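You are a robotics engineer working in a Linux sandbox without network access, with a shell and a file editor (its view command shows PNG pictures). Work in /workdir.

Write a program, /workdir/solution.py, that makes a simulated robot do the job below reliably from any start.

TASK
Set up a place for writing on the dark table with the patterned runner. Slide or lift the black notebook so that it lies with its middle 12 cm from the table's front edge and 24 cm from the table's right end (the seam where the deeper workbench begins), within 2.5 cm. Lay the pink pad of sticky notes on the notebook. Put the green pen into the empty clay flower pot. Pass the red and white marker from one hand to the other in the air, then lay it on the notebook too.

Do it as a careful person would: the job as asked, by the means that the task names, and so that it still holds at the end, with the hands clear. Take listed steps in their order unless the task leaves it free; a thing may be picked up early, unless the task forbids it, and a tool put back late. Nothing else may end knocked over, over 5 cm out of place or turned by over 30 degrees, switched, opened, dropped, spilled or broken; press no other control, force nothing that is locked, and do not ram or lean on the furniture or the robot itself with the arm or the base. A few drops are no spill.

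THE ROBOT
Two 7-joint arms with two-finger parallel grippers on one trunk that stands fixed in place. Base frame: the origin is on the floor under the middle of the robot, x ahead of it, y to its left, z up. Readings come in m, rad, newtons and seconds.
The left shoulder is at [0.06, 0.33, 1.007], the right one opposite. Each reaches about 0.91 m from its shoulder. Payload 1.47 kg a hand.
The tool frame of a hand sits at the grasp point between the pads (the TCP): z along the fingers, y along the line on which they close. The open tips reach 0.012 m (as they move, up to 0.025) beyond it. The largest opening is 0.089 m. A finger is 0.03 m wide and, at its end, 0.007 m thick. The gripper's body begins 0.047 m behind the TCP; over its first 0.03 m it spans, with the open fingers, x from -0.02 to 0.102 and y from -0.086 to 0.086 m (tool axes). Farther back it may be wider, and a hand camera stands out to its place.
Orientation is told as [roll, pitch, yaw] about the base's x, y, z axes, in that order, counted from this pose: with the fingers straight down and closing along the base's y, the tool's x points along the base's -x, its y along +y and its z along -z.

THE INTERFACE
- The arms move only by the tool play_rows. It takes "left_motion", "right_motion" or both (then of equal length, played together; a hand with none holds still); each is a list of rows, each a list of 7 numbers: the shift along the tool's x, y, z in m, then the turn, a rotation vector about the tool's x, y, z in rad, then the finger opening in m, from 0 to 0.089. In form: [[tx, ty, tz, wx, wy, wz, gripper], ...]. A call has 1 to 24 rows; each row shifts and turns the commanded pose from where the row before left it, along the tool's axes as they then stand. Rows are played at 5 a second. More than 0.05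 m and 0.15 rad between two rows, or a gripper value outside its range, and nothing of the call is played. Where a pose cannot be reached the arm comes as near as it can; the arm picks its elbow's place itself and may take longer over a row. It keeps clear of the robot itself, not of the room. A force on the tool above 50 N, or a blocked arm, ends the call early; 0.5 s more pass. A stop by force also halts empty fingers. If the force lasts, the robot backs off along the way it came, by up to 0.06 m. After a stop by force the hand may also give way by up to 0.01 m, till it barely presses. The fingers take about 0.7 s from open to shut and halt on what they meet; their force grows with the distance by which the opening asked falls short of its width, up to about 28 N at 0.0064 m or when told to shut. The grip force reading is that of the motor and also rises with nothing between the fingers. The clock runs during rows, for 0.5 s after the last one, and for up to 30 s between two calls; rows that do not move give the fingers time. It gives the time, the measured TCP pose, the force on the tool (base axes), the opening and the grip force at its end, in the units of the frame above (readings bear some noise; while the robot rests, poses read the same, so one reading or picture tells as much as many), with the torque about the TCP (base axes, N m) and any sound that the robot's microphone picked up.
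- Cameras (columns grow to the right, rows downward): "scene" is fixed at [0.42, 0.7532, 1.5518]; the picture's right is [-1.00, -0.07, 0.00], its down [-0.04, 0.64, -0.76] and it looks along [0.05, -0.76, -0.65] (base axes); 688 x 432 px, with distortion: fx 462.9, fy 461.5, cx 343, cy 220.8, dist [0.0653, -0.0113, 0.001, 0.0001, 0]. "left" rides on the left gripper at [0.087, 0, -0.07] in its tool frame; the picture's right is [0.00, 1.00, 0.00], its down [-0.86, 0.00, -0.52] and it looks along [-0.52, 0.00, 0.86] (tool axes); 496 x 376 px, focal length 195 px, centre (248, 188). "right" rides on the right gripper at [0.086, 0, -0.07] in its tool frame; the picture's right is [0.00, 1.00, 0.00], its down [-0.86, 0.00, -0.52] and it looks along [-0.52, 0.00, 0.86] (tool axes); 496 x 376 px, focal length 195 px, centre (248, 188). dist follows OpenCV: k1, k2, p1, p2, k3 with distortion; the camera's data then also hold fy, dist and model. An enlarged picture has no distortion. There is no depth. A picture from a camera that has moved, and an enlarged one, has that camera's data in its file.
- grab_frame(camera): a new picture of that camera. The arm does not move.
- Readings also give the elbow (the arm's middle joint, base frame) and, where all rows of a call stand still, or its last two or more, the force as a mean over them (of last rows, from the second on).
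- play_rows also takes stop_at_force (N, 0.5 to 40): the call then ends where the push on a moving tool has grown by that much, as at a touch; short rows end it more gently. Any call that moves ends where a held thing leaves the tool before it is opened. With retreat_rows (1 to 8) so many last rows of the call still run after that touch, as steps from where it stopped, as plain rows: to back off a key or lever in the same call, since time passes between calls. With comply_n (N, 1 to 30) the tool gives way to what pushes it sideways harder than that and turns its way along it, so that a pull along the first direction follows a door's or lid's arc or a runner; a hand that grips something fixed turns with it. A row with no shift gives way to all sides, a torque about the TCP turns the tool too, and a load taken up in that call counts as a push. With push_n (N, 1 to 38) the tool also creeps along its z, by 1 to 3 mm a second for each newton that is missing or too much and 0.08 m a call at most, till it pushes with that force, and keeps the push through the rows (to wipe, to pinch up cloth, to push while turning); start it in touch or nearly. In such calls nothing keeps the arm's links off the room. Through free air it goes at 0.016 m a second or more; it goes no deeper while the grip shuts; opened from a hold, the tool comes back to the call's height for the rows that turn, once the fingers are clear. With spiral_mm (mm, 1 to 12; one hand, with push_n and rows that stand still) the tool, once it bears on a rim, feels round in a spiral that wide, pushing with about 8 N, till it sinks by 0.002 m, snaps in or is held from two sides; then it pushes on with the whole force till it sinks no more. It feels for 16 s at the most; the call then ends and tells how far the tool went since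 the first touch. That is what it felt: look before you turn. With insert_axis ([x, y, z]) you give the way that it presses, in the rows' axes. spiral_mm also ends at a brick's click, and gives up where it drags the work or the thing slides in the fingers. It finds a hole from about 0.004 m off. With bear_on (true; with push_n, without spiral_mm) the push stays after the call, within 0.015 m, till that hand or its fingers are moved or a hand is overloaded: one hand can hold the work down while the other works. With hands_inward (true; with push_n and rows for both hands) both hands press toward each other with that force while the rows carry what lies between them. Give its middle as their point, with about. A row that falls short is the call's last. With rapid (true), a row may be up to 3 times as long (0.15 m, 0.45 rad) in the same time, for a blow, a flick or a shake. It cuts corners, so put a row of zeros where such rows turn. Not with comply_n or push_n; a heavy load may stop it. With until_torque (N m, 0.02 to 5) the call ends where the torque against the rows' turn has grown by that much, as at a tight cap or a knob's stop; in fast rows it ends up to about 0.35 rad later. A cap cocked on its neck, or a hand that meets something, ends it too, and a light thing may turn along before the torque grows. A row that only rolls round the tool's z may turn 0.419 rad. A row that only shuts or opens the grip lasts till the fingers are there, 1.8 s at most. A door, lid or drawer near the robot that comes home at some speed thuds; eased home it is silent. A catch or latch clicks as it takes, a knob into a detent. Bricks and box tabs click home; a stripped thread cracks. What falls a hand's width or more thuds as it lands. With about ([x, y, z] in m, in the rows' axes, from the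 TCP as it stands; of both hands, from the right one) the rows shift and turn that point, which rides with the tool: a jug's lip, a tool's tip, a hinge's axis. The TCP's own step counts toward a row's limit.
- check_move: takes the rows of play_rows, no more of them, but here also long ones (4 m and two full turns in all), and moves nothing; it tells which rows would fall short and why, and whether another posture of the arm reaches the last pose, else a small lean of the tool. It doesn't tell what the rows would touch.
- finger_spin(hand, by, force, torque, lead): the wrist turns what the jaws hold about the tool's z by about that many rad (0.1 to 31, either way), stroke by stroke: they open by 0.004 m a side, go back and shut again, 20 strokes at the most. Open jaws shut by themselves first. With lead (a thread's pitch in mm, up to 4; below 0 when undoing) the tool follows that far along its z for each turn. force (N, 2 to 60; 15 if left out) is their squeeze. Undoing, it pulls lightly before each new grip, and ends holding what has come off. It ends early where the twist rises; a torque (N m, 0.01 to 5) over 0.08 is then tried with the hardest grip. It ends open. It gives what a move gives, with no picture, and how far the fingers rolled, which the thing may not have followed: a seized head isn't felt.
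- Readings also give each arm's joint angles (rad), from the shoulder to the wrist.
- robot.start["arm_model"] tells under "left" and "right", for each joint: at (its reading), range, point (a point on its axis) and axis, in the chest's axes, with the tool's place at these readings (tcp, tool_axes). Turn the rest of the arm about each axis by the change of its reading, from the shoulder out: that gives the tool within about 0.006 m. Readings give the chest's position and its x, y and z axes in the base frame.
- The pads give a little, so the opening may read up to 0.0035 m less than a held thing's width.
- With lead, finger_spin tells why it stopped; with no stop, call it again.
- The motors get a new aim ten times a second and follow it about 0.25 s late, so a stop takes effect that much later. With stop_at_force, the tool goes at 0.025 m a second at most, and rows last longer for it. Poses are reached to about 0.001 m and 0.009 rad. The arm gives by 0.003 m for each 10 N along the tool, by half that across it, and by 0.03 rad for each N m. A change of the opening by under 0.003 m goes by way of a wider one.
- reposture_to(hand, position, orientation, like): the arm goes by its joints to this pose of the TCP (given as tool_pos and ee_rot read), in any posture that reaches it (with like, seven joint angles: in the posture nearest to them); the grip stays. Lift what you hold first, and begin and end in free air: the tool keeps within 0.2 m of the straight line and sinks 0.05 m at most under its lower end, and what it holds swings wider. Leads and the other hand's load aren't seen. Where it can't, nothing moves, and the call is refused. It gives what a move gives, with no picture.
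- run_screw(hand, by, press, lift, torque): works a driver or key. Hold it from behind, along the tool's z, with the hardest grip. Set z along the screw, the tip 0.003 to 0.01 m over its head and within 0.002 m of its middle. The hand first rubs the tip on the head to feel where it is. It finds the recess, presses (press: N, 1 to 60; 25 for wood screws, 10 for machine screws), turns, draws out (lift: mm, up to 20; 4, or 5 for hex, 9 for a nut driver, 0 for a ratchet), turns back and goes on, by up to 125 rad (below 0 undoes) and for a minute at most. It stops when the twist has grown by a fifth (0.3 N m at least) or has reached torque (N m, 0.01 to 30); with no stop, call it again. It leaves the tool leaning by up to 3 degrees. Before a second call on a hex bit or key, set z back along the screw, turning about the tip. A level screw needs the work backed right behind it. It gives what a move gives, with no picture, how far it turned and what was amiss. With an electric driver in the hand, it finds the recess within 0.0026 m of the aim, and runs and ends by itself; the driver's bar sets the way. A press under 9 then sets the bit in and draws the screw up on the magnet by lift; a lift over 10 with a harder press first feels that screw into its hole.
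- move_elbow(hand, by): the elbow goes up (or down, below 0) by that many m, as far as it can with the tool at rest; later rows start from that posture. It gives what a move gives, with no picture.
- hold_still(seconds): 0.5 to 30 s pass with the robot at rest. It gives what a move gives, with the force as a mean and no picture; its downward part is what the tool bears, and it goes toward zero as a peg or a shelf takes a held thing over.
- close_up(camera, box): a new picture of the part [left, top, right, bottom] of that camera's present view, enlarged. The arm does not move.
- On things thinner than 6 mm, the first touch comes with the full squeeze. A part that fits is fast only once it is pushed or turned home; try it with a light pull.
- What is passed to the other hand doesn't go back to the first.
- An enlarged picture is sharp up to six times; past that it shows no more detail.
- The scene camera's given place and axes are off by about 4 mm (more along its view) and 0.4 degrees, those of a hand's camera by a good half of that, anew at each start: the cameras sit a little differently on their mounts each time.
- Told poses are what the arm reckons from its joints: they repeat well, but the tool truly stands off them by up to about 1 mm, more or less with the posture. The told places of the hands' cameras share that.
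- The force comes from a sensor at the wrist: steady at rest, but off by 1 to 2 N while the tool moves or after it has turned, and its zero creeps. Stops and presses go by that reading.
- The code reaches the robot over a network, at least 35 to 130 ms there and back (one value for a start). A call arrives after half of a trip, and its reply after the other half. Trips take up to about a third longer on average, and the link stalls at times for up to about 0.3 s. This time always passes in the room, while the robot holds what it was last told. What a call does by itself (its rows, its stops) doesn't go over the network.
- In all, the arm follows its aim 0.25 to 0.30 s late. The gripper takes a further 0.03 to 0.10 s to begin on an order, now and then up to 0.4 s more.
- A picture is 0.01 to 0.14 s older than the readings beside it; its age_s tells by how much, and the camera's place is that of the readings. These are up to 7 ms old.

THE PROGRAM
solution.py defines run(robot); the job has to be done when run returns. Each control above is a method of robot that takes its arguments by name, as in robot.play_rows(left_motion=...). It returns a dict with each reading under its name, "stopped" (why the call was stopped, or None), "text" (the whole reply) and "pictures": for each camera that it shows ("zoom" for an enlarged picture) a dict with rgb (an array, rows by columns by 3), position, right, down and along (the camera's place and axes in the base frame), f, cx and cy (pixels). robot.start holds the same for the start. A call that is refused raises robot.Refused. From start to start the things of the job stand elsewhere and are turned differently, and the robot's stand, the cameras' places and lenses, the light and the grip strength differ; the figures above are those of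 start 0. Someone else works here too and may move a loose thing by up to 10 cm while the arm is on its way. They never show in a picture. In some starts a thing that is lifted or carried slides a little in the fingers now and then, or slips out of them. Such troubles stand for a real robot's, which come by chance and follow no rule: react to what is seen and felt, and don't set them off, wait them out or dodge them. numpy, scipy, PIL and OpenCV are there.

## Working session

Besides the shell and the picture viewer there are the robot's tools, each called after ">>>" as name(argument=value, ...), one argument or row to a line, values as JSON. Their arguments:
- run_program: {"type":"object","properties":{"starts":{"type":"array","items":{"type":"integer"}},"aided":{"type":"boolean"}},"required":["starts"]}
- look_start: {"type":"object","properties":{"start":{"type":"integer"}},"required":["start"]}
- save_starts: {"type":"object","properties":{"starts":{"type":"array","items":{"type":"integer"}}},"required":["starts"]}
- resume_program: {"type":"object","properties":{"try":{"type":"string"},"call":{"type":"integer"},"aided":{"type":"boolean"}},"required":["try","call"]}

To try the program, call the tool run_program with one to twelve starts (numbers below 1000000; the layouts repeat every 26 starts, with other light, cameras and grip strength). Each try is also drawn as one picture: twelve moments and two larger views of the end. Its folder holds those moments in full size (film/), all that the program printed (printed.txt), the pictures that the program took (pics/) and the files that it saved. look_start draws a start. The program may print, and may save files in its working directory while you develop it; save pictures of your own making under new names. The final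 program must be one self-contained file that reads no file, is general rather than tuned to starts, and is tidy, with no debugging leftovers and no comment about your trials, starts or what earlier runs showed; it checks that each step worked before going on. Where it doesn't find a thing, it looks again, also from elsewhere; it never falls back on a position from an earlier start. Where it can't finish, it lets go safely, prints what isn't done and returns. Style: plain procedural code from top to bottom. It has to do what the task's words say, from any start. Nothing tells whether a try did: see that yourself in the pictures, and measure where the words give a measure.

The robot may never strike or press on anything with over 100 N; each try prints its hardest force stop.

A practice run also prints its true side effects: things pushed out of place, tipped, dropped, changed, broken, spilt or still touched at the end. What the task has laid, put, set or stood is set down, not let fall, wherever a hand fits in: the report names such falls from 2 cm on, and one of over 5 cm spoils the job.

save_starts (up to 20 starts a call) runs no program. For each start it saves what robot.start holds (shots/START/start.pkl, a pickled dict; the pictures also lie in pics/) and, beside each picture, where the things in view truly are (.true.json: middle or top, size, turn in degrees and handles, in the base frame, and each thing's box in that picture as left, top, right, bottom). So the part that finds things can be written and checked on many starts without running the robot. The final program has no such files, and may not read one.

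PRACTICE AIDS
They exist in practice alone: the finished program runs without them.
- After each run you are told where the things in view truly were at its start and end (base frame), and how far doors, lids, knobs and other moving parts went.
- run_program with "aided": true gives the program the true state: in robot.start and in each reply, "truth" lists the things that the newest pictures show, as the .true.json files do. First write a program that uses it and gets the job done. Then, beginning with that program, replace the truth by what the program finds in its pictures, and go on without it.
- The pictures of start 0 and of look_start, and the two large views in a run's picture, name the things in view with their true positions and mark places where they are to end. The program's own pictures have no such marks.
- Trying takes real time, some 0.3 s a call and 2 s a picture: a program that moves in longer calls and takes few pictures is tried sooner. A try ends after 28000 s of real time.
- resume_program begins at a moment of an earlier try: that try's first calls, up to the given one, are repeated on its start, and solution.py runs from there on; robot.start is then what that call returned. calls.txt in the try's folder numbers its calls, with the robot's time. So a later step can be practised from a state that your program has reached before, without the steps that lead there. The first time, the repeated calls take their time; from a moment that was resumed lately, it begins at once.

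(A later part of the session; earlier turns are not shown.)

```bash
cd /workdir && cat src/c_plan.py src/d_move.py
```

```text
# ------------------------------------------------------ poses and free room
#
# A pose is [x, y, z, yaw, roll, pitch]: from fingers down, the hand pitches
# about its closing line, rolls about its heading and yaws. Its camera is on
# the side opposite the heading. The functions here take one pose or many.

SHOULDER = {"left": np.array([0.06, 0.33, 1.007]), "right": np.array([0.06, -0.33, 1.007])}
OTHER = {"left": "right", "right": "left"}
UPPER_ARM, FOREARM, WRIST_BACK, WRIST_SIDE = 0.2977, 0.3512, 0.247, 0.076
STRETCH = UPPER_ARM + FOREARM - 0.003
FINGERS_DOWN = np.diag([-1.0, 1.0, -1.0])
WIDE = 0.089
CAMERA = np.array([0.087, 0.0, -0.07])
CAMERA_AXES = np.array([[0.0, -0.856, -0.517], [1.0, 0.0, 0.0], [0.0, -0.517, 0.856]])

# The hands keep out of the crowded parts of the table, the runner and the far
# left. For each, from the table's front right corner: front, right, left, top.
RUNNER = 0.365
CROWDED = [(RUNNER, -1.0, 0.49, 0.18), (0.42, 0.45, 2.0, 0.35), (0.34, 0.6, 2.0, 0.35),
           (0.245, 0.755, 2.0, 0.115), (0.2, 0.82, 2.0, 0.07), (0.0, 0.96, 2.0, 0.2)]


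def tool_axes(poses):
    return Rotation.from_euler("ZXY", poses[..., 3:], degrees=True).as_matrix() @ FINGERS_DOWN


def unwound(hand, poses):
    """The poses with their yaw counted so that the wrist never passes its stop."""
    poses = np.array(poses, float)
    outward = heading((poses[..., :3] - SHOULDER[hand]).T)
    poses[..., 3] = outward + (poses[..., 3] - outward) % 360
    return poses


def arm_shape(hand, poses):
    """The distance from shoulder to wrist, the sine of the wrist's bend, and its twist."""
    axes = tool_axes(poses)
    fingers = axes[..., 2]
    flange = poses[..., :3] - WRIST_BACK * fingers - SHOULDER[hand]
    forearm = flange
    for _ in range(4):
        side = forearm - fingers * np.sum(forearm * fingers, -1, keepdims=True)
        bend = np.linalg.norm(side, axis=-1)
        wrist = flange - WRIST_SIDE * side / bend[..., None]
        span = np.linalg.norm(wrist, axis=-1)
        dip = np.arccos(np.clip((FOREARM ** 2 + span ** 2 - UPPER_ARM ** 2) / (2 * FOREARM * span), -1, 1))
        slope = np.arcsin(wrist[..., 2] / span) - dip - 0.22
        outward = np.arctan2(wrist[..., 1], wrist[..., 0])
        forearm = np.stack([np.cos(slope) * np.cos(outward), np.cos(slope) * np.sin(outward), np.sin(slope)], -1)
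    twist = np.degrees(np.arctan2(np.sum(side * axes[..., 1], -1), np.sum(side * axes[..., 0], -1)))
    turned = poses[..., 3] - heading(np.moveaxis(poses[..., :3] - SHOULDER[hand], -1, 0))
    return span, bend, turned - (turned - twist) % 360


def in_reach(hand, poses, spare=1.0):
    """Whether the elbow stays bent and the wrist off its stop and its straight position."""
    span, bend, twist = arm_shape(hand, poses)
    return ((span < STRETCH - 0.006 * spare) & (span > 0.22)
            & (bend > 0.25 + 0.15 * spare) & (abs(twist) < 168 - 8 * spare))


def tip_length(opening):
    """How far the fingertips stand beyond the grasp point; they swing on an arc."""
    return np.sqrt(0.055 ** 2 - (opening / 2 - 0.009) ** 2) - 0.030


def hand_balls(opening):
    """The hand's shape as balls (x, y, z, radius) in its tool frame."""
    tip, half = tip_length(opening), opening / 2
    balls = [(0.093, 0, -0.08, 0.021), (0.06, 0, -0.105, 0.01), (-0.04, 0, -0.095, 0.022),
             (-0.04, 0, -0.115, 0.022), (0.003, 0, -0.07, 0.026), (0, 0, -0.15, 0.045),
             (0, 0, -0.2, 0.05), (0, 0, -0.25, 0.06)]
    for side in (-1, 1):
        balls += [(0, side * (half + 0.018), tip - 0.055, 0.015), (0, side * (half + 0.032), -0.07, 0.012),
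                  (0.003, side * 0.03, -0.07, 0.026), (0, side * 0.02, -0.11, 0.035)]
        for x in (-0.009, 0.009):
            balls += [(x, side * (half + 0.003), tip - 0.004, 0.004), (x, side * (half + 0.007), tip - 0.017, 0.007),
                      (x, side * (half + 0.007), tip - 0.035, 0.008)]
    return np.array(balls)


def placed(poses, points):
    """Points of the tool frame in the base frame."""
    return poses[..., None, :3] + points @ np.swapaxes(tool_axes(poses), -1, -2)


def on_table(w, points):
    """How far points lie behind the table's front edge, left of its right end and above its top."""
    return np.moveaxis((points - w["corner"]) @ w["table axes"], -1, 0)


def outline(thing):
    """Nine points spread over a thing."""
    length, width, _ = SIZE[thing["name"]] * (0.38 if thing["name"] == "pot" else 0.5)
    across = thing.get("across", np.cross(UP, thing["along"]))
    return np.array([thing["middle"] + a * length * thing["along"] + b * width * across
                     for a in (-1, 0, 1) for b in (-1, 0, 1)])


def outside(thing, points):
    """How far points lie outside a thing's footprint (below 0: inside)."""
    offset = points - thing["middle"]
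    if thing["name"] == "pot":
        return np.linalg.norm(offset[..., :2], axis=-1) - SIZE["pot"][0] / 2
    length, width, _ = SIZE[thing["name"]] / 2
    return np.maximum(abs(offset @ thing["along"]) - length, abs(offset @ np.cross(UP, thing["along"])) - width)


def room_at(w, points, ignore=()):
    """How far each point is from the things on the table."""
    back, left, height = on_table(w, points)
    gaps = [np.max([front - back, start - left, left - end, height - top], 0) for front, start, end, top in CROWDED]
    for name, thing in w["things"].items():
        if name in ignore:
            continue
        beside = outside(thing, points)
        if name != "pot":
            gaps.append(np.maximum(beside, points[..., 2] - thing["foot"] - SIZE[name][2]))
            continue
        above = height - SIZE[name][2]
        beside = beside + 0.003 - 0.15 * np.minimum(above, 0)
        gaps.append(np.hypot(beside, np.maximum(above, 0)) - 0.004)
        if w["pen in pot"]:
            gaps.append(np.maximum(beside - 0.018, abs(above - 0.025) - 0.025))
    return np.min(gaps, axis=0)


def clearance(w, hand, poses, opening, ignore=()):
    """The least gap round the hand and what it holds; only fingertips and load may touch the table.

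    A held thing gets room to sag, and the drop at the table's front edge counts as in its way.
    """
    balls = hand_balls(opening)
    load = w["held"][hand]
    if load and load["name"] not in ignore:
        carried = outline(load)
        sagged = carried + np.outer(0.4 * abs(carried[:, 0]), [0, 0, 1])
        balls = np.r_[balls, np.c_[np.r_[carried, sagged], np.full(18, 0.004)]]
    points, radii = placed(poses, balls[:, :3]), balls[:, 3]
    gaps = [room_at(w, points, ignore), np.where(radii < 0.01, 1, on_table(w, points)[2])]
    if "hand" not in ignore:
        others = hand_balls(w["opening"][OTHER[hand]])
        for middle, radius in zip(placed(pose_of(w, OTHER[hand]), others[:, :3]), others[:, 3]):
            gaps.append(np.linalg.norm(points - middle, axis=-1) - radius - 0.015)
    gap = (np.min(gaps, axis=0) - radii).min(-1)
    if load:
        back, _, height = on_table(w, placed(poses, load["middle"][None])[..., 0, :])
        gap = np.minimum(gap, back - 0.02 - 0.3 * np.minimum(height, 0.13))
    return gap


def ranked(w, hand, poses, costs, opening, ignore=()):
    """Numbers of the poses that are in reach and clear, the cheapest and roomiest first."""
    poses = unwound(hand, np.reshape(poses, (-1, 6)))
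    numbers = np.flatnonzero(in_reach(hand, poses) if len(poses) else [])
    if len(numbers) == 0:
        return numbers
    gaps = clearance(w, hand, poses[numbers], opening, ignore)
    turns = abs(poses[numbers, 3] - pose_of(w, hand)[3])
    order = np.argsort(np.array(costs)[numbers] + 4 * ramp(gaps, 0.025, 0) ** 2 + turns / 360)
    return numbers[order][gaps[order] > -0.001]


def easiest(w, hand, poses, costs, opening, ignore=()):
    order = ranked(w, hand, poses, costs, opening, ignore)
    if len(order) == 0:
        raise RuntimeError(f"the {hand} hand has no clear pose in reach")
    return unwound(hand, poses[order[0]])


def pose_with(point, at, yaw, roll=0.0, pitch=0.0):
    """The pose so turned that has the tool-frame `point` at the place `at`."""
    pose = np.array([0.0, 0.0, 0.0, yaw, roll, pitch])
    pose[:3] = at - tool_axes(pose) @ point
    return pose


def shifted(pose, shift):
    return pose + np.r_[shift, 0, 0, 0]


def lowest_tip(pose, opening):
    """Height of the lowest corner of the fingertips."""
    tip = tip_length(opening)
    corners = [(a * x, b * (opening / 2 + y), tip - z) for a in (-1, 1) for b in (-1, 1)
               for x, y, z in ((0.013, 0.006, 0), (0.015, 0.006, 0.004), (0.01, 0.014, 0.01))]
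    return placed(pose, np.array(corners))[:, 2].min()


def drawn_in(hand, poses):
    """The poses, moved toward the shoulder as far as needed to be in reach."""
    poses = np.array(poses, float)
    inward = SHOULDER[hand][:2] - poses[..., :2]
    inward /= np.linalg.norm(inward, axis=-1, keepdims=True)
    for _ in range(40):
        too_far = arm_shape(hand, poses)[0] >= STRETCH - 0.006
        if not too_far.any():
            break
        poses[..., :2] += 0.005 * inward * too_far[..., None]
    return poses


def steps_through(poses, stride, turn):
    """Poses at most `stride` and `turn` apart on the lines through the given ones."""
    steps = []
    for start, end in zip(poses, poses[1:]):
        count = max(np.linalg.norm((end - start)[:3]) / stride, abs((end - start)[3:]).sum() / turn)
        steps += list(np.linspace(start, end, int(np.ceil(count)) + 1)[1:])
    return np.array(steps or poses[-1:])


# ------------------------------------------------------------------ moving

PARKED = {"left": [0.36, 0.42, 1.2, 90, 0, 0], "right": [0.36, -0.42, 1.2, 270, 0, 0]}


def pose_of(w, hand):
    turn = Rotation.from_euler("xyz", w["reading"][hand + "_ee_rot"])
    return unwound(hand, np.r_[w["reading"][hand + "_tool_pos"], turn.as_euler("ZXY", degrees=True)])


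def rows_for(start, steps, opening):
    poses = np.vstack([start, steps])
    axes = tool_axes(poses)
    shifts = np.einsum("nji,nj->ni", axes[:-1], np.diff(poses[:, :3], axis=0))
    turns = Rotation.from_matrix(np.swapaxes(axes[:-1], 1, 2) @ axes[1:]).as_rotvec()
    return np.c_[shifts, turns, np.full(len(steps), opening)].tolist()


def check_hold(w, hand):
    """Raise if the fingers are not as far apart as what they should hold is wide."""
    load = w["held"][hand]
    if load and not -0.006 < w["reading"][hand + "_grip_width"] - SIZE[load["name"]][1] < 0.007:
        w["held"][hand] = None
        raise RuntimeError(f"the {load['name']} is not in the {hand} hand")


def pause(w, hand):
    """Give the fingers a moment to settle, and check that they still hold."""
    w["reading"] = w["robot"].hold_still(seconds=0.5)
    check_hold(w, hand)


def glide(w, hand, poses, stride=0.035, **options):
    """Move on straight lines through the poses. True if a touch that was asked for ended it."""
    for _ in range(3):
        start = pose_of(w, hand)
        poses = steps_through([start, *poses], stride, 8.1)
        rows = rows_for(start, poses, w["opening"][hand])
        for first in range(0, len(rows), 24):
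            w["reading"] = w["robot"].play_rows(**{hand + "_motion": rows[first:first + 24]}, **options)
            stop = w["reading"]["stopped"]
            check_hold(w, hand)
            if stop:
                break
        if not stop or "held thing left" not in stop:
            break
        # This stop also comes where the fingers only leave what they pressed on.
        pause(w, hand)
        poses = poses[np.linalg.norm((poses - pose_of(w, hand)) * [1, 1, 1, 0.002, 0.002, 0.002], axis=1).argmin():]
    if stop and "stop_at_force" in options:
        return True
    if stop:
        raise RuntimeError(stop)
    miss = pose_of(w, hand) - poses[-1]
    if np.linalg.norm(miss[:3]) > 0.012 or abs(miss[3:]).max() > 4:
        raise RuntimeError(f"the {hand} hand did not get where it was sent")
    return False


def feel(w, hand, pose, force=4):
    """Move slowly to the pose and stop at a touch. True if there was one."""
    return glide(w, hand, [pose], 0.004, stop_at_force=force)


def set_fingers(w, hand, opening, rows=1):
    """Open or shut the fingers; more rows do it more slowly."""
    openings = np.linspace(min(w["reading"][hand + "_grip_width"], WIDE), opening, rows + 1)[1:]
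    w["opening"][hand] = opening
    w["reading"] = w["robot"].play_rows(**{hand + "_motion": [[0.0] * 6 + [max(float(g), 0.0)] for g in openings]})


def ways_between(w, start, goal):
    """The straight way, then ways that swerve toward the front edge, then ways that go up, round and upright."""
    def level_ends(rise):
        return [shifted(pose, (max(start[2], goal[2]) + rise - pose[2]) * UP) for pose in (start, goal)]

    yield [start, goal]
    first, last = level_ends(0)
    yield [start, first, last, goal]
    for lane, shares in itertools.product((0.09, 0.07, 0.05), ((0.3, 0.5), (0.5, 0.75), (0, 0.5), (0, 0.75), (0, 1))):
        between = [first + share * (last - first) for share in shares]
        between = [shifted(pose, min(lane - on_table(w, pose[:3])[0], 0) * X) for pose in between]
        yield [start, first, *between, last, goal]
    for aside, rise, pull, tilt in itertools.product((0, 0.15, -0.15), (0, 0.04, 0.08, 0.13, 0.19),
                                                     (0, 0.06, 0.14), (1, 0)):
        first, last = level_ends(rise)
        between = [shifted(pose, aside * Y - pull * X) * [1, 1, 1, 1, tilt, tilt] for pose in (first, last)]
        yield [start, first, *between, last, goal]
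        yield [start, first, np.mean(between, axis=0), goal]


def travel(w, hand, goal):
    """Go to a pose by the first way that is in reach, roomy and, with a load, low; or else by the least bad."""
    start, goal = pose_of(w, hand), unwound(hand, goal)
    opening = max(w["opening"][hand], w["reading"][hand + "_grip_width"])
    ends = clearance(w, hand, np.array([start, goal]), opening)
    least_fault, best = np.inf, None
    for way in ways_between(w, start, goal):
        fault = 0.06 * (way[1][2] - max(start[2], goal[2])) if w["held"][hand] and len(way) > 2 else 0
        if fault > least_fault - 0.001:
            continue
        way = np.vstack([drawn_in(hand, steps_through(way, 0.075, 24))[:-1], goal])
        steps = steps_through([start, *way], 0.01, 5)
        if not in_reach(hand, steps, 0)[3:].all():
            continue
        from_ends = np.linalg.norm(steps[:, None, :3] - [start[:3], goal[:3]], axis=2)
        wanted = np.minimum((ends + 0.1 * from_ends).min(1) - 0.004, 0.015)
        lack = max((wanted - clearance(w, hand, steps, opening)).max(), 0)
        if lack < 0.011 and lack + fault < least_fault - 0.001:
            rows = rows_for(start, way[:24], w["opening"][hand])
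            if "fall short" not in w["robot"].check_move(**{hand + "_motion": rows})["text"]:
                least_fault, best = lack + fault, way
    if best is None:
        raise RuntimeError(f"the {hand} hand finds no clear way")
    glide(w, hand, best, 0.026 if w["held"][hand] else 0.04)


def withdraw(w, hand, back=0.0, up=0.0):
    """Take the hand slowly back along its fingers, and upward."""
    pose = pose_of(w, hand)
    goal = shifted(pose, up * UP - back * tool_axes(pose)[:, 2])
    glide(w, hand, drawn_in(hand, steps_through([pose, goal], 0.012, 8)), 0.02)


def swing(w, hand, pose):
    """Go through free air, by the joints, to a pose with the elbow up."""
    pose = unwound(hand, pose)
    outward = np.radians(heading(pose[:3] - SHOULDER[hand]))
    sign = 1 if hand == "right" else -1
    like = [sign * outward, 0.0, 0.0, 1.5, 0.0, 1.5, sign * (outward + np.pi - np.radians(pose[3]))]
    turn = Rotation.from_euler("ZXY", pose[3:], degrees=True).as_euler("xyz")
    w["reading"] = w["robot"].reposture_to(hand=hand, position=pose[:3].tolist(), orientation=turn.tolist(),
                                           like=[float(angle) for angle in like])


def park(w, hand):
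    """Take the empty hand out of the way, in front of the table."""
    pose = pose_of(w, hand)
    goal = np.array(PARKED[hand], float)
    if np.linalg.norm(pose[:3] - goal[:3]) < 0.02:
        return
    goal[3] = np.clip(pose[3], 70, 290)
    travel(w, hand, goal)
    if abs(w["reading"][hand + "_joint angles"][2]) > 0.6:
        swing(w, hand, goal)
```

```bash
cd /workdir && cat src/e_look.py
```

```text
# ----------------------------------------------------------------- looking

# From these poses each hand sees its half of the table from several sides.
STATIONS = {
    "right": [[0.54, -0.2, 1.17, 330, 0, 10], [0.55, -0.27, 1.2, 270, 0, 30],
              [0.46, -0.3, 1.17, 180, 0, 25], [0.56, -0.15, 1.17, 110, 0, 10]],
    "left": [[0.54, 0.2, 1.17, 30, 0, 10], [0.55, 0.22, 1.2, 90, 0, 30],
             [0.46, 0.2, 1.17, 180, 0, 25], [0.56, 0.12, 1.17, 250, 0, 10]],
}
# How high above its foot each thing's pattern lies.
LEVEL = {"notebook": 0.017, "pad": 0.008, "pen": 0.005, "marker": 0.009, "pot": 0.099}


def snap(w, camera):
    picture = w["robot"].grab_frame(camera=camera)["pictures"][camera]
    return remounted(picture, w["mount"][camera])


def points_in_view(w, picture, thing):
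    """How many of a thing's nine points are in the picture and not behind a hand."""
    points, eye = outline(thing), picture["position"]
    lengths = np.linalg.norm(points - eye, axis=1)
    shown = pixels_of(picture, points)[2]
    for hand in SHOULDER:
        balls = hand_balls(w["reading"][hand + "_grip_width"])
        middles = placed(pose_of(w, hand), balls[:, :3]) - eye
        ahead = middles @ ((points - eye).T / lengths)
        beside = np.sum(middles ** 2, 1)[:, None] - ahead ** 2
        shown &= ~((ahead > 0.03) & (ahead < lengths) & (beside < balls[:, 3:] ** 2)).any(0)
    return shown.sum()


def spot(w, picture, name, near=None, partly=False):
    """Look for a thing on the table or the notebook, near a place or all over, and note it.

    It has to be in plain view, unless it is expected to be `partly` hidden.
    """
    centre = w["corner"] + w["table axes"] @ [0.2, 0.4, 0] if near is None else near
    span = (0.22, 0.52) if near is None else (0.04, 0.04)
    notebook = w["things"].get("notebook") if name in ("pad", "pen", "marker") else None
    feet = [w["corner"][2]]
    if notebook and (near is None or outside(notebook, near) < 0.04):
        feet.append(w["corner"][2] + SIZE["notebook"][2])
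    strictness, least_points = (0.8, 4) if partly else (1.0, 8)
    found = []
    for foot in feet:
        thing = locate(picture, name, np.r_[centre[:2], foot + LEVEL[name]], span, strictness=strictness)
        if not thing or (len(feet) > 1 and (outside(notebook, thing["middle"]) < 0) != (foot == feet[1])):
            continue
        back = on_table(w, outline(thing))[0]
        if back.mean() > -0.005 and back.min() < RUNNER and points_in_view(w, picture, thing) >= least_points:
            found.append(dict(thing, foot=foot, picture=picture))
    if found:
        w["things"][name] = max(found, key=lambda thing: thing["score"])
    return bool(found)


def still_there(w, picture, thing):
    """Look again from close by, and return the thing as it is now. Raise if it seems to have been moved.

    If it seemed so before, yet a new look from above found it in the same place, that look is believed.
    """
    name = thing["name"]
    if name == "notebook":
        if band_in_place(picture, thing):
            return thing
    elif spot(w, picture, name, thing["middle"], partly=True):
        now = w["things"][name]
        if np.linalg.norm(now["middle"] - thing["middle"]) < 0.013 and abs(turn_between(thing, now)) < 10:
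            return now
    if name in w["doubted"] and np.linalg.norm(w["doubted"].pop(name) - thing["middle"]) < 0.004:
        return thing
    w["doubted"][name] = thing["middle"]
    raise RuntimeError(f"the {name} seems to have been moved")


def turn_between(before, after):
    period = 90 if before["name"] == "pad" else 360
    return (heading(after["along"]) - heading(before["along"]) + period / 2) % period - period / 2


def hands_near(point):
    """Both hands, the nearer first."""
    return ("left", "right") if point[1] > 0 else ("right", "left")


def view_pose(w, hand, points, eyes):
    """A pose from which the hand's camera, at one of the `eyes`, sees all the points."""
    poses, costs = [], []
    for (number, eye), yaw, roll, pitch in itertools.product(enumerate(eyes), range(0, 360, 20),
                                                             (-20, 0, 20), (-40, -20, 0, 20, 40)):
        pose = pose_with(CAMERA, eye, yaw, roll, pitch)
        x, y, depth = ((points - eye) @ tool_axes(pose) @ CAMERA_AXES).T
        if (abs(x) < 1.05 * depth).all() and (-0.8 * depth < y).all() and (y < 0.1 * depth).all():
            poses.append(pose)
            costs.append(0.3 * number + (abs(roll) + abs(pitch)) / 100)
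    return easiest(w, hand, poses, costs, WIDE)


def look_down(w, hand, thing):
    """A picture of a thing's place from above."""
    park(w, OTHER[hand])
    inward = unit((SHOULDER[hand] - thing["middle"]) * [1, 1, 0])
    above = np.r_[thing["middle"][:2], w["corner"][2] + 0.3]
    eyes = [above + pull * inward for pull in (0, 0.05, 0.1, 0.16)]
    w["opening"][hand] = WIDE
    travel(w, hand, view_pose(w, hand, outline(thing), eyes))
    return snap(w, hand)


def look_around(w, picture, name):
    """Bring up to date the places of a thing's neighbours, as far as its picture shows them."""
    for other, thing in list(w["things"].items()):
        if other not in (name, "notebook") and points_in_view(w, picture, thing) >= 4:
            if not spot(w, picture, other, thing["middle"]):
                spot(w, picture, other)


def find(w, name, hand=None):
    """Measure a thing from above. If it is not where it was, search the table for it."""
    for source in ["memory", "scene"] + [(side, pose) for side in STATIONS for pose in STATIONS[side]]:
        if source == "scene":
            for side in SHOULDER:
                park(w, side)
            seen = spot(w, snap(w, "scene"), name)
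        elif source != "memory":
            park(w, OTHER[source[0]])
            travel(w, *source)
            seen = spot(w, snap(w, source[0]), name)
        else:
            seen = name in w["things"]
        for _ in range(2):
            if seen:
                thing = w["things"][name]
                picture = look_down(w, hand or hands_near(thing["middle"])[0], thing)
                if spot(w, picture, name, thing["middle"]):
                    look_around(w, picture, name)
                    return w["things"][name]
                del w["things"][name]
                seen = spot(w, picture, name)
    raise RuntimeError(f"the {name} is nowhere to be seen")


def table_corner(pictures):
    """The table's front right corner and axes, from its front edge and the seam."""
    on_edge = []
    for picture, aside in itertools.product(pictures, (-0.12, 0.12)):
        edge = locate(picture, "front edge", np.array([0.45, picture["position"][1] + aside, TABLE_HEIGHT]), (0.16, 0))
        if edge:
            on_edge.append(edge["middle"])
    if len(on_edge) < 3:
        return None
    x, y, _ = np.array(on_edge).T
    pairs = [[i, j] for i, j in itertools.combinations(range(len(x)), 2) if abs(y[i] - y[j]) > 0.2]
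    if not pairs:
        return None
    agreeing = max((abs(np.polyval(np.polyfit(y[pair], x[pair], 1), y) - x) < 0.005 for pair in pairs), key=np.sum)
    slope, offset = np.polyfit(y[agreeing], x[agreeing], 1)
    left = unit(np.array([slope, 1, 0]))
    back = np.cross(left, UP)
    start = np.array([offset, 0, TABLE_HEIGHT])
    seams = [locate(picture, "seam", start + 0.17 * back - 0.4 * left, (0, 0.2))
             for picture in pictures if picture["position"][1] < 0]
    ends = np.array([(seam["middle"] - start) @ left for seam in seams if seam])
    agreeing = max((ends[abs(ends - end) < 0.006] for end in ends), key=len, default=[])
    if len(agreeing) < 2:
        return None
    return start + np.mean(agreeing) * left, np.column_stack([back, left, UP])


def survey(w):
    """Look over the table, true up the hand cameras, and find the table's corner and the things."""
    pictures = []
    for nudge in ([0, 0, 0], [-0.05, -0.07, -0.02], [0.02, -0.14, -0.04]):
        for hand, stations in STATIONS.items():
            park(w, OTHER[hand])
            w["mount"][hand] = np.zeros(6)
            views = []
            for station in stations:
                travel(w, hand, shifted(station, nudge))
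                views.append(snap(w, hand))
            w["mount"][hand] = mount_error(views)
            pictures += [remounted(view, w["mount"][hand]) for view in views]
        table = table_corner(pictures)
        if table:
            break
    else:
        raise RuntimeError("the table's front edge and right end were not found")
    w["corner"], w["table axes"] = table
    park(w, "left")
    for name in SIZE:
        spot(w, w["robot"].start["pictures"]["scene"], name)
        guess = w["things"].pop(name, {}).get("middle")
        if guess is not None:
            pictures.sort(key=lambda picture: np.linalg.norm(picture["position"] - guess))
        if not any(spot(w, picture, name, near) for near in (guess, None) for picture in pictures):
            find(w, name)
```

```bash
cd /workdir && cat src/f_job.py
```

```text
# ----------------------------------------------------------- taking things

# Where along a thing it may be gripped, the best place first, and how wide the fingers stand before.
GRIPS = {"pad": ([0.0], WIDE), "pen": ([-0.042, 0.04], 0.032), "marker": ([-0.04, 0.04, -0.055, 0.055], 0.038)}


def under(w, thing):
    """The names of what a thing lies on, the table aside."""
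    return ("notebook",) if thing["foot"] > w["corner"][2] + 0.005 else ()


def grip_pose(thing, offset, yaw, roll, pitch):
    """The pose for gripping a lying thing, with the fingertips just over what it lies on."""
    name = thing["name"]
    _, width, height = SIZE[name]
    point = np.r_[(thing["middle"] + offset * thing["along"])[:2], thing["foot"] + height / 2]
    pose = pose_with(tip_length(width) * UP, point, yaw, roll, pitch)
    room = min(lowest_tip(pose, width), lowest_tip(pose, GRIPS[name][1])) - thing["foot"]
    fingers = tool_axes(pose)[:, 2]
    return shifted(pose, fingers * (room - (0.0015 if name == "pad" else 0.0007)) / -fingers[2])


def choose_grip(w, hands, thing, offsets):
    """The best (hand, opening, offset, turn, roll, pitch): upright, roomy and over bare table. Or None."""
    name = thing["name"]
    rgb, _ = flat_view(thing["picture"], np.r_[thing["middle"][:2], thing["foot"]], (X, Y), (130, 130), 0.001)
    busy = cues(rgb, 0.001)["busy"]
    turns = range(0, 360, 90 if name == "pad" else 180)
    rolls = {"pad": (-3, 0, 3), "pen": range(-12, 13, 4), "marker": range(-21, 22, 3)}[name]
    grips = list(itertools.product(offsets, turns, rolls, range(-42, 43, 7)))
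    poses = [grip_pose(thing, offset, heading(thing["along"]) + turn, *tilt) for offset, turn, *tilt in grips]
    # The longer end is handier later on if it points away from the hand's camera.
    costs = np.array([(roll / (2 if name == "pad" else 9)) ** 2 + (pitch / 20) ** 2 + 0.3 * offsets.index(offset) ** 2
                      + (offset * toward(turn)[0] > 0) for offset, turn, roll, pitch in grips])
    for hand, opening in itertools.product(hands, (GRIPS[name][1], SIZE[name][1] + 0.008)):
        landing = np.array([(x, side * (opening / 2 + y), tip_length(opening)) for side in (-1, 1)
                            for x in np.linspace(-0.018, 0.018, 13) for y in (0.002, 0.005, 0.008, 0.011)])
        cells = np.round((placed(np.array(poses), landing) - thing["middle"]) / 0.001).astype(int) + 130
        clutter = busy[cells[..., 0], cells[..., 1]].mean(1)
        order = ranked(w, hand, poses, costs + 4 * clutter, opening, (name, "hand") + under(w, thing))
        if len(order):
            return hand, opening, *grips[order[0]]
    return None


def drag(w, hand, thing, poses, spread, force):
    """Press the fingertips on a thing and draw it through the poses."""
    park(w, OTHER[hand])
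    w["opening"][hand] = spread
    travel(w, hand, drawn_in(hand, shifted(poses[0], 0.035 * UP)))
    try:
        if not feel(w, hand, shifted(poses[0], -0.008 * UP), 3):
            raise RuntimeError(f"the fingers did not meet the {thing['name']}")
        still_there(w, snap(w, hand), thing)
        w["reading"] = w["robot"].play_rows(**{hand + "_motion": [[0.0] * 6 + [spread]] * 2}, push_n=force)
        poses[:, 2] = pose_of(w, hand)[2]
        glide(w, hand, poses[1:], 0.012, push_n=force)
    finally:
        withdraw(w, hand, up=0.05)


def draw_clear(w, hands, thing):
    """Draw a thing that cannot be gripped where it lies a little way toward the most room."""
    name = thing["name"]
    ignore = (name, "hand") + under(w, thing)
    top = np.r_[thing["middle"][:2], thing["foot"] + SIZE[name][2]]
    tracks = np.array([top + np.outer(np.linspace(0, 0.05, 11), toward(angle)) for angle in range(0, 360, 20)])
    from_drop = -outside(w["things"]["notebook"], tracks) if under(w, thing) else on_table(w, tracks)[0] - 0.03
    rooms = np.minimum(room_at(w, tracks[..., None, :] + outline(thing) - top, ignore).min(-1), from_drop)
    turns = list(itertools.product(range(0, 360, 20), (-24, -12, 0, 12, 24), (-30, -15, 0, 15, 30)))
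    for number, hand in itertools.product(np.argsort(-rooms.sum(1))[:6], hands):
        poses = unwound(hand, [pose_with(tip_length(0.004) * UP, top, *turn) for turn in turns])
        for pose in poses[ranked(w, hand, poses, np.hypot(*poses[:, 4:].T) / 10, 0.004, ignore)]:
            way = np.array([shifted(pose, point - top) for point in tracks[number]])
            if in_reach(hand, way).all() and clearance(w, hand, way, 0.004, ignore).min() > 0:
                drag(w, hand, thing, way, 0.004, 6)
                return


def note_load(w, hand, thing):
    """Note how a thing sits between the fingers, in the tool frame."""
    pose = pose_of(w, hand)
    axes = tool_axes(pose)
    along = thing["along"] if thing["name"] != "pad" else toward(pose[3])
    w["held"][hand] = {"name": thing["name"], "middle": (thing["middle"] - pose[:3]) @ axes * [1, 0, 1],
                       "along": unit(along @ axes * [1, 0, 1]), "across": Y}
    check_hold(w, hand)


def take_hold(w, hand, thing):
    set_fingers(w, hand, max(SIZE[thing["name"]][1] - 0.014, 0.0), 3)
    note_load(w, hand, thing)


def has_slid(w, hand, picture):
    """Note from the other hand's picture how the pen or marker sits now. True if that has changed."""
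    load, pose = w["held"][hand], pose_of(w, hand)
    name = load["name"]
    along, closing = (tool_axes(pose) @ load[axis] for axis in ("along", "across"))
    grip = float(-load["middle"][0] / load["along"][0])
    seen = locate(picture, name, placed(pose, load["middle"] + grip * load["along"])[0], (0.009, 0.009),
                  (along, np.cross(closing, along)), 0.55, grip)
    if not seen:
        pause(w, hand)
        raise RuntimeError(f"the {name} is not to be seen in the {hand} hand")
    note_load(w, hand, seen)
    return np.linalg.norm(outline(w["held"][hand]) - outline(load), axis=1).max() > 0.012


def free_end(load):
    """The direction, in the tool frame, of the longer end of a held pen or marker."""
    return load["along"] * np.sign(load["along"] @ (load["middle"] - tip_length(SIZE[load["name"]][1]) * UP))


def level_pitch(load):
    """The pitch of the hand at which its load is level."""
    return np.degrees(np.arctan(load["along"][2] / load["along"][0]))


def pick_up(w, hands, thing, offsets=()):
    """With the first of the hands that can, grip a thing after a look from just over it, and lift it a little."""
    name = thing["name"]
    grip = choose_grip(w, hands, thing, [*offsets, *GRIPS[name][0]])
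    if not grip:
        draw_clear(w, hands, thing)
        raise RuntimeError(f"the {name} could not be gripped where it lay")
    hand, opening, offset, turn, roll, pitch = grip
    park(w, OTHER[hand])
    pose = unwound(hand, grip_pose(thing, offset, heading(thing["along"]) + turn, roll, pitch))
    over = drawn_in(hand, shifted(pose, 0.045 * UP))
    w["opening"][hand] = WIDE if clearance(w, hand, over, WIDE) > 0.012 else opening
    travel(w, hand, over)
    now = still_there(w, snap(w, hand), thing)
    pose = unwound(hand, grip_pose(now, offset, pose[3] + turn_between(thing, now), roll, pitch))
    w["opening"][hand] = opening
    try:
        glide(w, hand, [shifted(pose, 0.024 * UP)], 0.008)
        if feel(w, hand, pose):
            if pose_of(w, hand)[2] > pose[2] + 0.003:
                raise RuntimeError(f"a finger met something beside the {name}")
            withdraw(w, hand, up=0.001)
        take_hold(w, hand, now)
    except RuntimeError:
        set_fingers(w, hand, opening)
        glide(w, hand, [over])
        raise
    del w["things"][name]
    from_edge = max(0.08 - on_table(w, now["middle"])[0], 0) * w["table axes"][:, 0]
    lifted = [shifted(pose, 0.035 * UP + share * from_edge) for share in (1, 0.7, 0.4, 0)]
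    lifted = max(lifted, key=lambda end: min(clearance(w, hand, end, opening, (name,)), 0.01))
    glide(w, hand, drawn_in(hand, [shifted(pose, 0.012 * UP), lifted]), 0.012)
    return hand


def let_go(w, hand):
    """Open the fingers slowly and just enough, and return the thing as it is left."""
    load, w["held"][hand] = w["held"][hand], None
    name, pose = load["name"], pose_of(w, hand)
    set_fingers(w, hand, GRIPS[name][1], 5)
    middle = placed(pose, load["middle"])[0]
    return {"name": name, "middle": middle, "foot": middle[2] - SIZE[name][2] / 2,
            "along": toward(heading(tool_axes(pose) @ load["along"]))}


def lay_down(w, hand, places, foot, ignore=()):
    """Lay what the hand holds level at the best of the places (point, direction, cost)."""
    load = w["held"][hand]
    name = load["name"]
    if name == "pad":
        turns, tilts, tolerable = range(0, 360, 90), list(itertools.product((-4, 0, 4), (-10, -5, 0, 5, 10))), 5
    else:
        turns, tilts, tolerable = (0, 180), [(roll, 0) for roll in range(-25, 26, 5)], 15
    level = np.clip(level_pitch(load), -35, 35)
    poses, costs = [], []
    for (point, direction, cost), turn, (roll, pitch) in itertools.product(places, turns, tilts):
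        middle = np.r_[point[:2], foot + SIZE[name][2] / 2]
        poses.append(unwound(hand, pose_with(load["middle"], middle, direction + turn, roll, level + pitch)))
        costs.append(cost + abs(poses[-1][3] - pose_of(w, hand)[3]) / 180 + np.hypot(roll, pitch) / tolerable)
    pose = easiest(w, hand, poses, costs, GRIPS[name][1], ignore)
    travel(w, hand, drawn_in(hand, shifted(pose, 0.035 * UP)))
    if not feel(w, hand, shifted(pose, -0.008 * UP), 3):
        raise RuntimeError(f"there is nothing under the {name}")
    if pose_of(w, hand)[2] > pose[2] + 0.005:
        # It has sagged and touches with one end: a firmer push turns it level in the fingers.
        feel(w, hand, pose, 9)
    withdraw(w, hand, up=0.001)
    w["things"][name] = let_go(w, hand)
    withdraw(w, hand, back=0.05)


def free_hands(w):
    """Set down on a free part of the table whatever is still held, and park both hands."""
    for hand in sorted(SHOULDER, key=lambda side: bool(w["held"][side])):
        if w["held"][hand]:
            here = pose_of(w, hand)[:3]
            points = [w["corner"] + w["table axes"] @ [back, left, 0]
                      for back in (0.11, 0.16, 0.25) for left in np.arange(0.1, 0.72 if back < 0.2 else 0.4, 0.05)]
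            lay_down(w, hand, [(point, direction, 3 * np.linalg.norm(point - here) + direction / 180)
                               for point in points for direction in (0, 90)], w["corner"][2])
        park(w, hand)


# ------------------------------------------------------------ the notebook

def notebook_goal(w):
    return w["corner"] + w["table axes"] @ [FROM_FRONT, FROM_END, LEVEL["notebook"]]


def notebook_is_placed(w, within=0.016):
    return np.linalg.norm((find(w, "notebook", "right")["middle"] - notebook_goal(w))[:2]) < within


def notebook_track(w, notebook):
    """Poses of the notebook's middle on the roomiest way to its goal, ending square to the table."""
    start = np.r_[notebook["middle"], heading(notebook["along"]), 0, 0]
    turn = (heading(w["table axes"][:, 0]) - start[3] + 90) % 180 - 90
    give = 0.006 * unit(notebook_goal(w) - notebook["middle"])  # of arm and fingers, before it starts to slide
    end = np.r_[notebook_goal(w) + give, start[3] + turn, 0, 0]
    back = w["table axes"][:, 0]
    others = [thing for name, thing in w["things"].items() if name != "notebook" and not under(w, thing)]
    points = np.vstack([outline(thing) if thing["name"] != "pot" else
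                        [thing["middle"] + 0.043 * toward(angle) for angle in range(0, 360, 20)] for thing in others])
    best = (-np.inf, None)
    for lane, (leave, join) in itertools.product((0.085, 0.07, 0.05, 0.035), ((0.4, 0.7), (0.05, 0.85), (0.05, 1))):
        corners = [start + share * (end - start) for share in (leave, join)]
        corners = [shifted(pose, (lane - on_table(w, pose[:3])[0]) * back) for pose in corners]
        for track in ([start, end], [start] + corners + [end]):
            steps = steps_through(track, 0.01, 3)
            gaps = [outside({"name": "notebook", "middle": pose[:3], "along": toward(pose[3])}, points).min()
                    for pose in steps]
            merit = -np.sum(ramp(np.array(gaps), 0.02, -0.03) ** 2) - 0.002 * len(steps)
            if merit > best[0]:
                best = (merit, np.vstack([start, steps]))
    return best[1]


def draw_notebook(w):
    """Press two fingertips on the cover, clear of its band, and draw it toward its goal."""
    notebook = w["things"]["notebook"]
    track = notebook_track(w, notebook)
    choices = []
    stances = [(0.075, 0), (0.075, 180)] + [(0.015, turn) for turn in range(0, 360, 90)]
    for hand, (spread, turn), ahead, aside in itertools.product(SHOULDER, stances, (0.02, 0, -0.025, -0.05),
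                                                                np.arange(-0.08, 0.081, 0.01)):
        poses = np.array([shifted(pose, ahead * toward(pose[3]) + aside * toward(pose[3] + 90)) for pose in track])
        poses += [0, 0, tip_length(spread) + 0.001, turn, 0, 0]
        poses[:, 3] += unwound(hand, poses[0])[3] - poses[0, 3]
        good = in_reach(hand, poses) & (clearance(w, hand, poses, spread, ("notebook", "hand")) > 0.004)
        count = np.argmin(np.r_[good, False])
        merit = count + 200 * spread - 150 * np.hypot(ahead, aside) - 2 * (hand == "left") + (turn == 180)
        if count >= min(len(poses), 6):
            choices.append((merit, hand, spread, poses[:count]))
    if not choices:
        raise RuntimeError("no hand can get at the notebook")
    _, hand, spread, poses = max(choices, key=lambda choice: choice[0])
    drag(w, hand, notebook, poses, spread, 12)
    w["things"]["notebook"] = dict(notebook, middle=track[len(poses) - 1][:3])


def slide_notebook(w):
    """The notebook lags a little behind the fingers, so it may take more than one stroke."""
    for _ in range(6):
        if notebook_is_placed(w, 0.009):
            return
        draw_notebook(w)


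def lay_on_notebook(w, hand, spots):
    """Lay what the hand holds at the best of the spots: (back, left) from the cover's middle, turn and cost."""
    notebook = w["things"]["notebook"]
    along = notebook["along"] * np.sign(notebook["along"][0])
    places = [(notebook["middle"] + back * along + left * np.cross(UP, along), heading(along) + turn, cost)
              for back, left, turn, cost in spots]
    lay_down(w, hand, places, w["corner"][2] + SIZE["notebook"][2], ("notebook",))


def lies_on_notebook(w, name):
    """Whether the notebook's latest picture shows the thing wholly on its cover."""
    notebook = w["things"]["notebook"]
    if not spot(w, notebook["picture"], name, w["things"].get(name, notebook)["middle"]):
        find(w, name)
    thing = w["things"][name]
    return bool(under(w, thing)) and outside(notebook, outline(thing)).max() < 0.01


# ----------------------------------------------------------------- the pad

def lay_pad(w):
    pad = find(w, "pad")
    hand = pick_up(w, hands_near(pad["middle"]), pad)
    lay_on_notebook(w, hand, [(back, left, turn, abs(turn) / 20 - 10 * back + 20 * abs(left - 0.05))
                              for back in (-0.005, -0.02) for left in (0.05, 0.056, -0.055)
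                              for turn in (0, -20, 20, 45)])


def pad_is_laid(w):
    return lies_on_notebook(w, "pad")


# ----------------------------------------------------------------- the pen

def potting_poses(w, hand):
    """Four poses with the pen's free end down: beside the pot, lifted, over its mouth and on its floor."""
    load, pot = w["held"][hand], w["things"]["pot"]
    free = free_end(load)
    end = load["middle"] + free * SIZE["pen"][0] / 2
    floor = np.r_[pot["middle"][:2], pot["foot"] + 0.008]
    from_watcher = unit(floor - SHOULDER[OTHER[hand]])
    plans, costs = [], []
    for yaw, pitch in itertools.product(range(0, 360, 10), range(-100, 101, 4)):
        axes = tool_axes(np.array([0, 0, 0, yaw, 0, pitch]))
        down = axes @ free
        if not 12 < np.degrees(np.arctan2(np.hypot(*down[:2]), -down[2])) < 28:
            continue
        inside = pose_with(end, floor + 0.018 * toward(heading(down)), yaw, 0, pitch)
        for swerve in (-60, -30, 0, 30, 60):
            aside = -0.1 * toward(heading(axes[:, 2]) + swerve)
            plans.append([shifted(inside, shift) for shift in (aside + 0.027 * UP, aside + 0.115 * UP, 0.115 * UP)]
                         + [inside])
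            costs.append(abs(pitch) / 40 + abs(toward(yaw) @ from_watcher) + abs(swerve) / 300
                         + 5 * abs(on_table(w, floor + aside)[0] - 0.2))
    plans = np.reshape(plans, (-1, 4, 6))
    gaps = np.min([clearance(w, hand, plans[:, stage], 0.01) for stage in range(3)], axis=0)
    for number in ranked(w, hand, plans[:, 3], costs + 2 * ramp(gaps, 0.015, 0), 0.025, ("pen",)):
        if gaps[number] > 0 and in_reach(hand, unwound(hand, plans[number])).all():
            return unwound(hand, plans[number])
    raise RuntimeError(f"the {hand} hand cannot get over the pot")


def watch_pen(w, hand):
    """Bring the other hand's camera to the side of the held pen, and measure pen and pot anew."""
    watcher, pose, pot = OTHER[hand], pose_of(w, hand), w["things"]["pot"]
    side = tool_axes(pose)[:, 1]
    side = side * np.sign(side @ (SHOULDER[watcher] - pot["middle"]))
    eyes = [pot["middle"] + away * toward(heading(side) + swerve) + up * UP
            for swerve in (0, -20, 20, -40, 40) for away, up in ((0.22, 0.19), (0.28, 0.24))]
    points = np.r_[outline(pot), placed(pose, outline(w["held"][hand]))]
    w["opening"][watcher] = WIDE
    travel(w, watcher, view_pose(w, watcher, points, eyes))
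    picture = snap(w, watcher)
    if not spot(w, picture, "pot", pot["middle"], partly=True) and not spot(w, picture, "pot"):
        raise RuntimeError("the pot is no longer where it was")
    has_slid(w, hand, picture)


def stand_pen(w):
    """Grip the pen near one end, carry it low to the pot, tip the hand over and stand it on the pot's floor."""
    if pen_is_in_pot(w):
        return
    pen = find(w, "pen")
    hand = pick_up(w, hands_near(pen["middle"]), pen)
    beside, start = potting_poses(w, hand)[0], pose_of(w, hand)
    shares = np.linspace(0, 1, 6)
    level = [np.r_[beside[:2] + share * (start - beside)[:2], start[2], beside[3], start[4:]] for share in shares]
    for number in ranked(w, hand, level, 3 * shares, 0.01)[:1]:
        travel(w, hand, level[number])
    for _ in range(3):
        travel(w, hand, potting_poses(w, hand)[0])
        watch_pen(w, hand)
        beside, lifted, over, inside = potting_poses(w, hand)
        travel(w, hand, beside)
        glide(w, hand, [lifted, over, shifted(inside, 0.075 * UP)], 0.02)
        feel(w, hand, shifted(inside, -0.012 * UP), 3)
        is_down = pose_of(w, hand)[2] < inside[2] + 0.025
        if is_down and spot(w, snap(w, OTHER[hand]), "pot", w["things"]["pot"]["middle"], partly=True):
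            break
        glide(w, hand, [over], 0.015)
        park(w, OTHER[hand])
    else:
        raise RuntimeError("the pen did not go down into the pot")
    withdraw(w, hand, up=0.002)
    let_go(w, hand)
    w["pen in pot"] = True
    withdraw(w, hand, back=0.03, up=0.015)
    withdraw(w, hand, back=0.03, up=0.06)
    park(w, OTHER[hand])


def pen_is_in_pot(w):
    pot = find(w, "pot")
    rgb, _ = flat_view(pot["picture"], pot["middle"], (X, Y), (50, 50), 0.001)
    mouth = np.hypot(*np.mgrid[-50:51, -50:51]) < 50
    w["pen in pot"] = cues(rgb, 0.001)["green"][mouth].sum() > 60
    return w["pen in pot"]


# -------------------------------------------------------------- the marker

# As they meet, the hands lean in from their own sides.
LEAN = {"left": 50, "right": -50}


def receiving_pose(giver_pose, load, taker):
    """The pose in which the other hand takes the marker's free half."""
    middle, along = placed(giver_pose, load["middle"])[0], tool_axes(giver_pose) @ free_end(load)
    ahead = -along * np.sign(along[0])
    closing = Rotation.from_rotvec(np.radians(LEAN[taker]) * ahead).apply(unit(np.cross(UP, ahead)))
    angles = Rotation.from_matrix(np.column_stack([ahead, closing, np.cross(ahead, closing)])).as_euler("ZXY", True)
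    return unwound(taker, pose_with((tip_length(0.018) - 0.008) * UP, middle + 0.024 * along, *angles))


def meeting_poses(w, giver):
    """Where the giver holds the marker out, level and over the notebook, and where the taker waits."""
    taker, load = OTHER[giver], w["held"][giver]
    plans = []
    for back, left, height, yaw in itertools.product((0.01, 0.05), (0, -0.05, 0.05), (0.1, 0.14, 0.19),
                                                     (165, 180, 195, 210)):
        middle = notebook_goal(w) + w["table axes"] @ [back, left, height]
        give = unwound(giver, pose_with(load["middle"], middle, yaw, LEAN[giver], level_pitch(load)))
        take = receiving_pose(give, load, taker)
        way = np.array([shifted(take, -away * tool_axes(take)[:, 2]) for away in (0.08, 0)])
        if in_reach(giver, give, 2) and in_reach(taker, way, 2).all():
            gap = min(clearance(w, giver, give, 0.04, ("hand",)), clearance(w, taker, way, WIDE, ("hand",)).min())
            cost = 10 * ramp(gap, 0.025, 0) + 10 * height + 3 * abs(left + 0.03) + abs(yaw - 180) / 60
            plans.append((cost, give, way[0]))
    if not plans:
        raise RuntimeError("the hands have no place to meet")
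    return min(plans, key=lambda plan: plan[0])[1:]


def pass_marker(w, giver):
    """Hold the marker out, look at it from the other hand, and take it over."""
    taker = OTHER[giver]
    w["opening"][taker] = WIDE
    for _ in range(3):
        give, ready = meeting_poses(w, giver)
        travel(w, giver, give)
        travel(w, taker, ready)
        if not has_slid(w, giver, snap(w, taker)):
            break
        park(w, taker)
    else:
        raise RuntimeError("the marker keeps sliding in the fingers")
    give, load = pose_of(w, giver), w["held"][giver]
    take = receiving_pose(give, load, taker)
    w["opening"][taker] = 0.05
    try:
        glide(w, taker, [shifted(take, -0.035 * tool_axes(take)[:, 2])], 0.012)
        if feel(w, taker, take, 5) or np.linalg.norm((pose_of(w, taker) - take)[:3]) > 0.004:
            raise RuntimeError("the fingers did not get round the marker")
        take_hold(w, taker, dict(load, middle=placed(give, load["middle"])[0], along=tool_axes(give) @ load["along"]))
    except RuntimeError:
        set_fingers(w, taker, 0.05)
        glide(w, taker, [ready], 0.015)
        raise
    let_go(w, giver)
    withdraw(w, giver, back=0.09)
    check_hold(w, taker)
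    w["marker hand"] = taker
    park(w, giver)


def lay_marker(w):
    """Once the marker has been passed, only the hand that took it over picks it up again."""
    marker = find(w, "marker")
    if w["marker hand"] and np.linalg.norm(marker["middle"] - SHOULDER[w["marker hand"]]) < 0.8:
        pick_up(w, [w["marker hand"]], marker, [0.0])
    else:
        pass_marker(w, pick_up(w, hands_near(marker["middle"] - 0.1 * Y), marker))
    lay_on_notebook(w, w["marker hand"], [(0, left, turn, abs(turn) / 30 + 20 * abs(left + 0.04))
                                          for left in (-0.025, -0.04, -0.055, 0.04) for turn in (0, -15, 15, -30, 30)])


def marker_is_laid(w):
    return lies_on_notebook(w, "marker")


# ----------------------------------------------------------------- the job

STEPS = [
    ("slide the notebook to its place", slide_notebook, notebook_is_placed),
    ("lay the pad on the notebook", lay_pad, pad_is_laid),
    ("put the pen into the pot", stand_pen, pen_is_in_pot),
    ("pass the marker over and lay it on the notebook", lay_marker, marker_is_laid),
]


def work(w, done):
    """Always do the first step that is not done, and after each look over all that were."""
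    tries = [0] * len(STEPS)
    number = 0
    while number < len(STEPS):
        text, action, check = STEPS[number]
        try:
            if any(w["held"].values()):
                free_hands(w)
            if not done[number]:
                action(w)
                done[number], number = True, 0
            elif check(w):
                number += 1
            else:
                raise RuntimeError("it does not look done")
        except (RuntimeError, w["robot"].Refused) as trouble:
            done[number] = False
            tries[number] += 1
            if tries[number] == 7:
                raise
            print(f"Trying again to {text}: {trouble}")
            number = 0


def leave(w):
    """Lower whatever is still held straight down till it rests, let go, and park the hands."""
    for hand in SHOULDER:
        try:
            if w["held"][hand]:
                pose = pose_of(w, hand)
                feel(w, hand, shifted(pose, (w["corner"][2] - lowest_tip(pose, 0.02)) * UP))
                let_go(w, hand)
                withdraw(w, hand, back=0.03, up=0.05)
            park(w, hand)
        except (RuntimeError, w["robot"].Refused) as trouble:
            print(f"The {hand} hand is not parked: {trouble}")


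def run(robot):
    w = {"robot": robot, "reading": robot.start, "things": {}, "doubted": {},
         "pen in pot": False, "marker hand": None,
         "held": {"left": None, "right": None}, "opening": {"left": WIDE, "right": WIDE},
         "mount": {camera: np.zeros(6) for camera in ("left", "right", "scene")},
         "corner": np.array([0.45, -0.4, TABLE_HEIGHT]), "table axes": np.eye(3)}
    done = [False] * len(STEPS)
    try:
        survey(w)
        work(w, done)
    except (RuntimeError, robot.Refused) as trouble:
        print("Stopping:", trouble)
    leave(w)
    for (text, _, _), is_done in zip(STEPS, done):
        if not is_done:
            print("Not done:", text)
```

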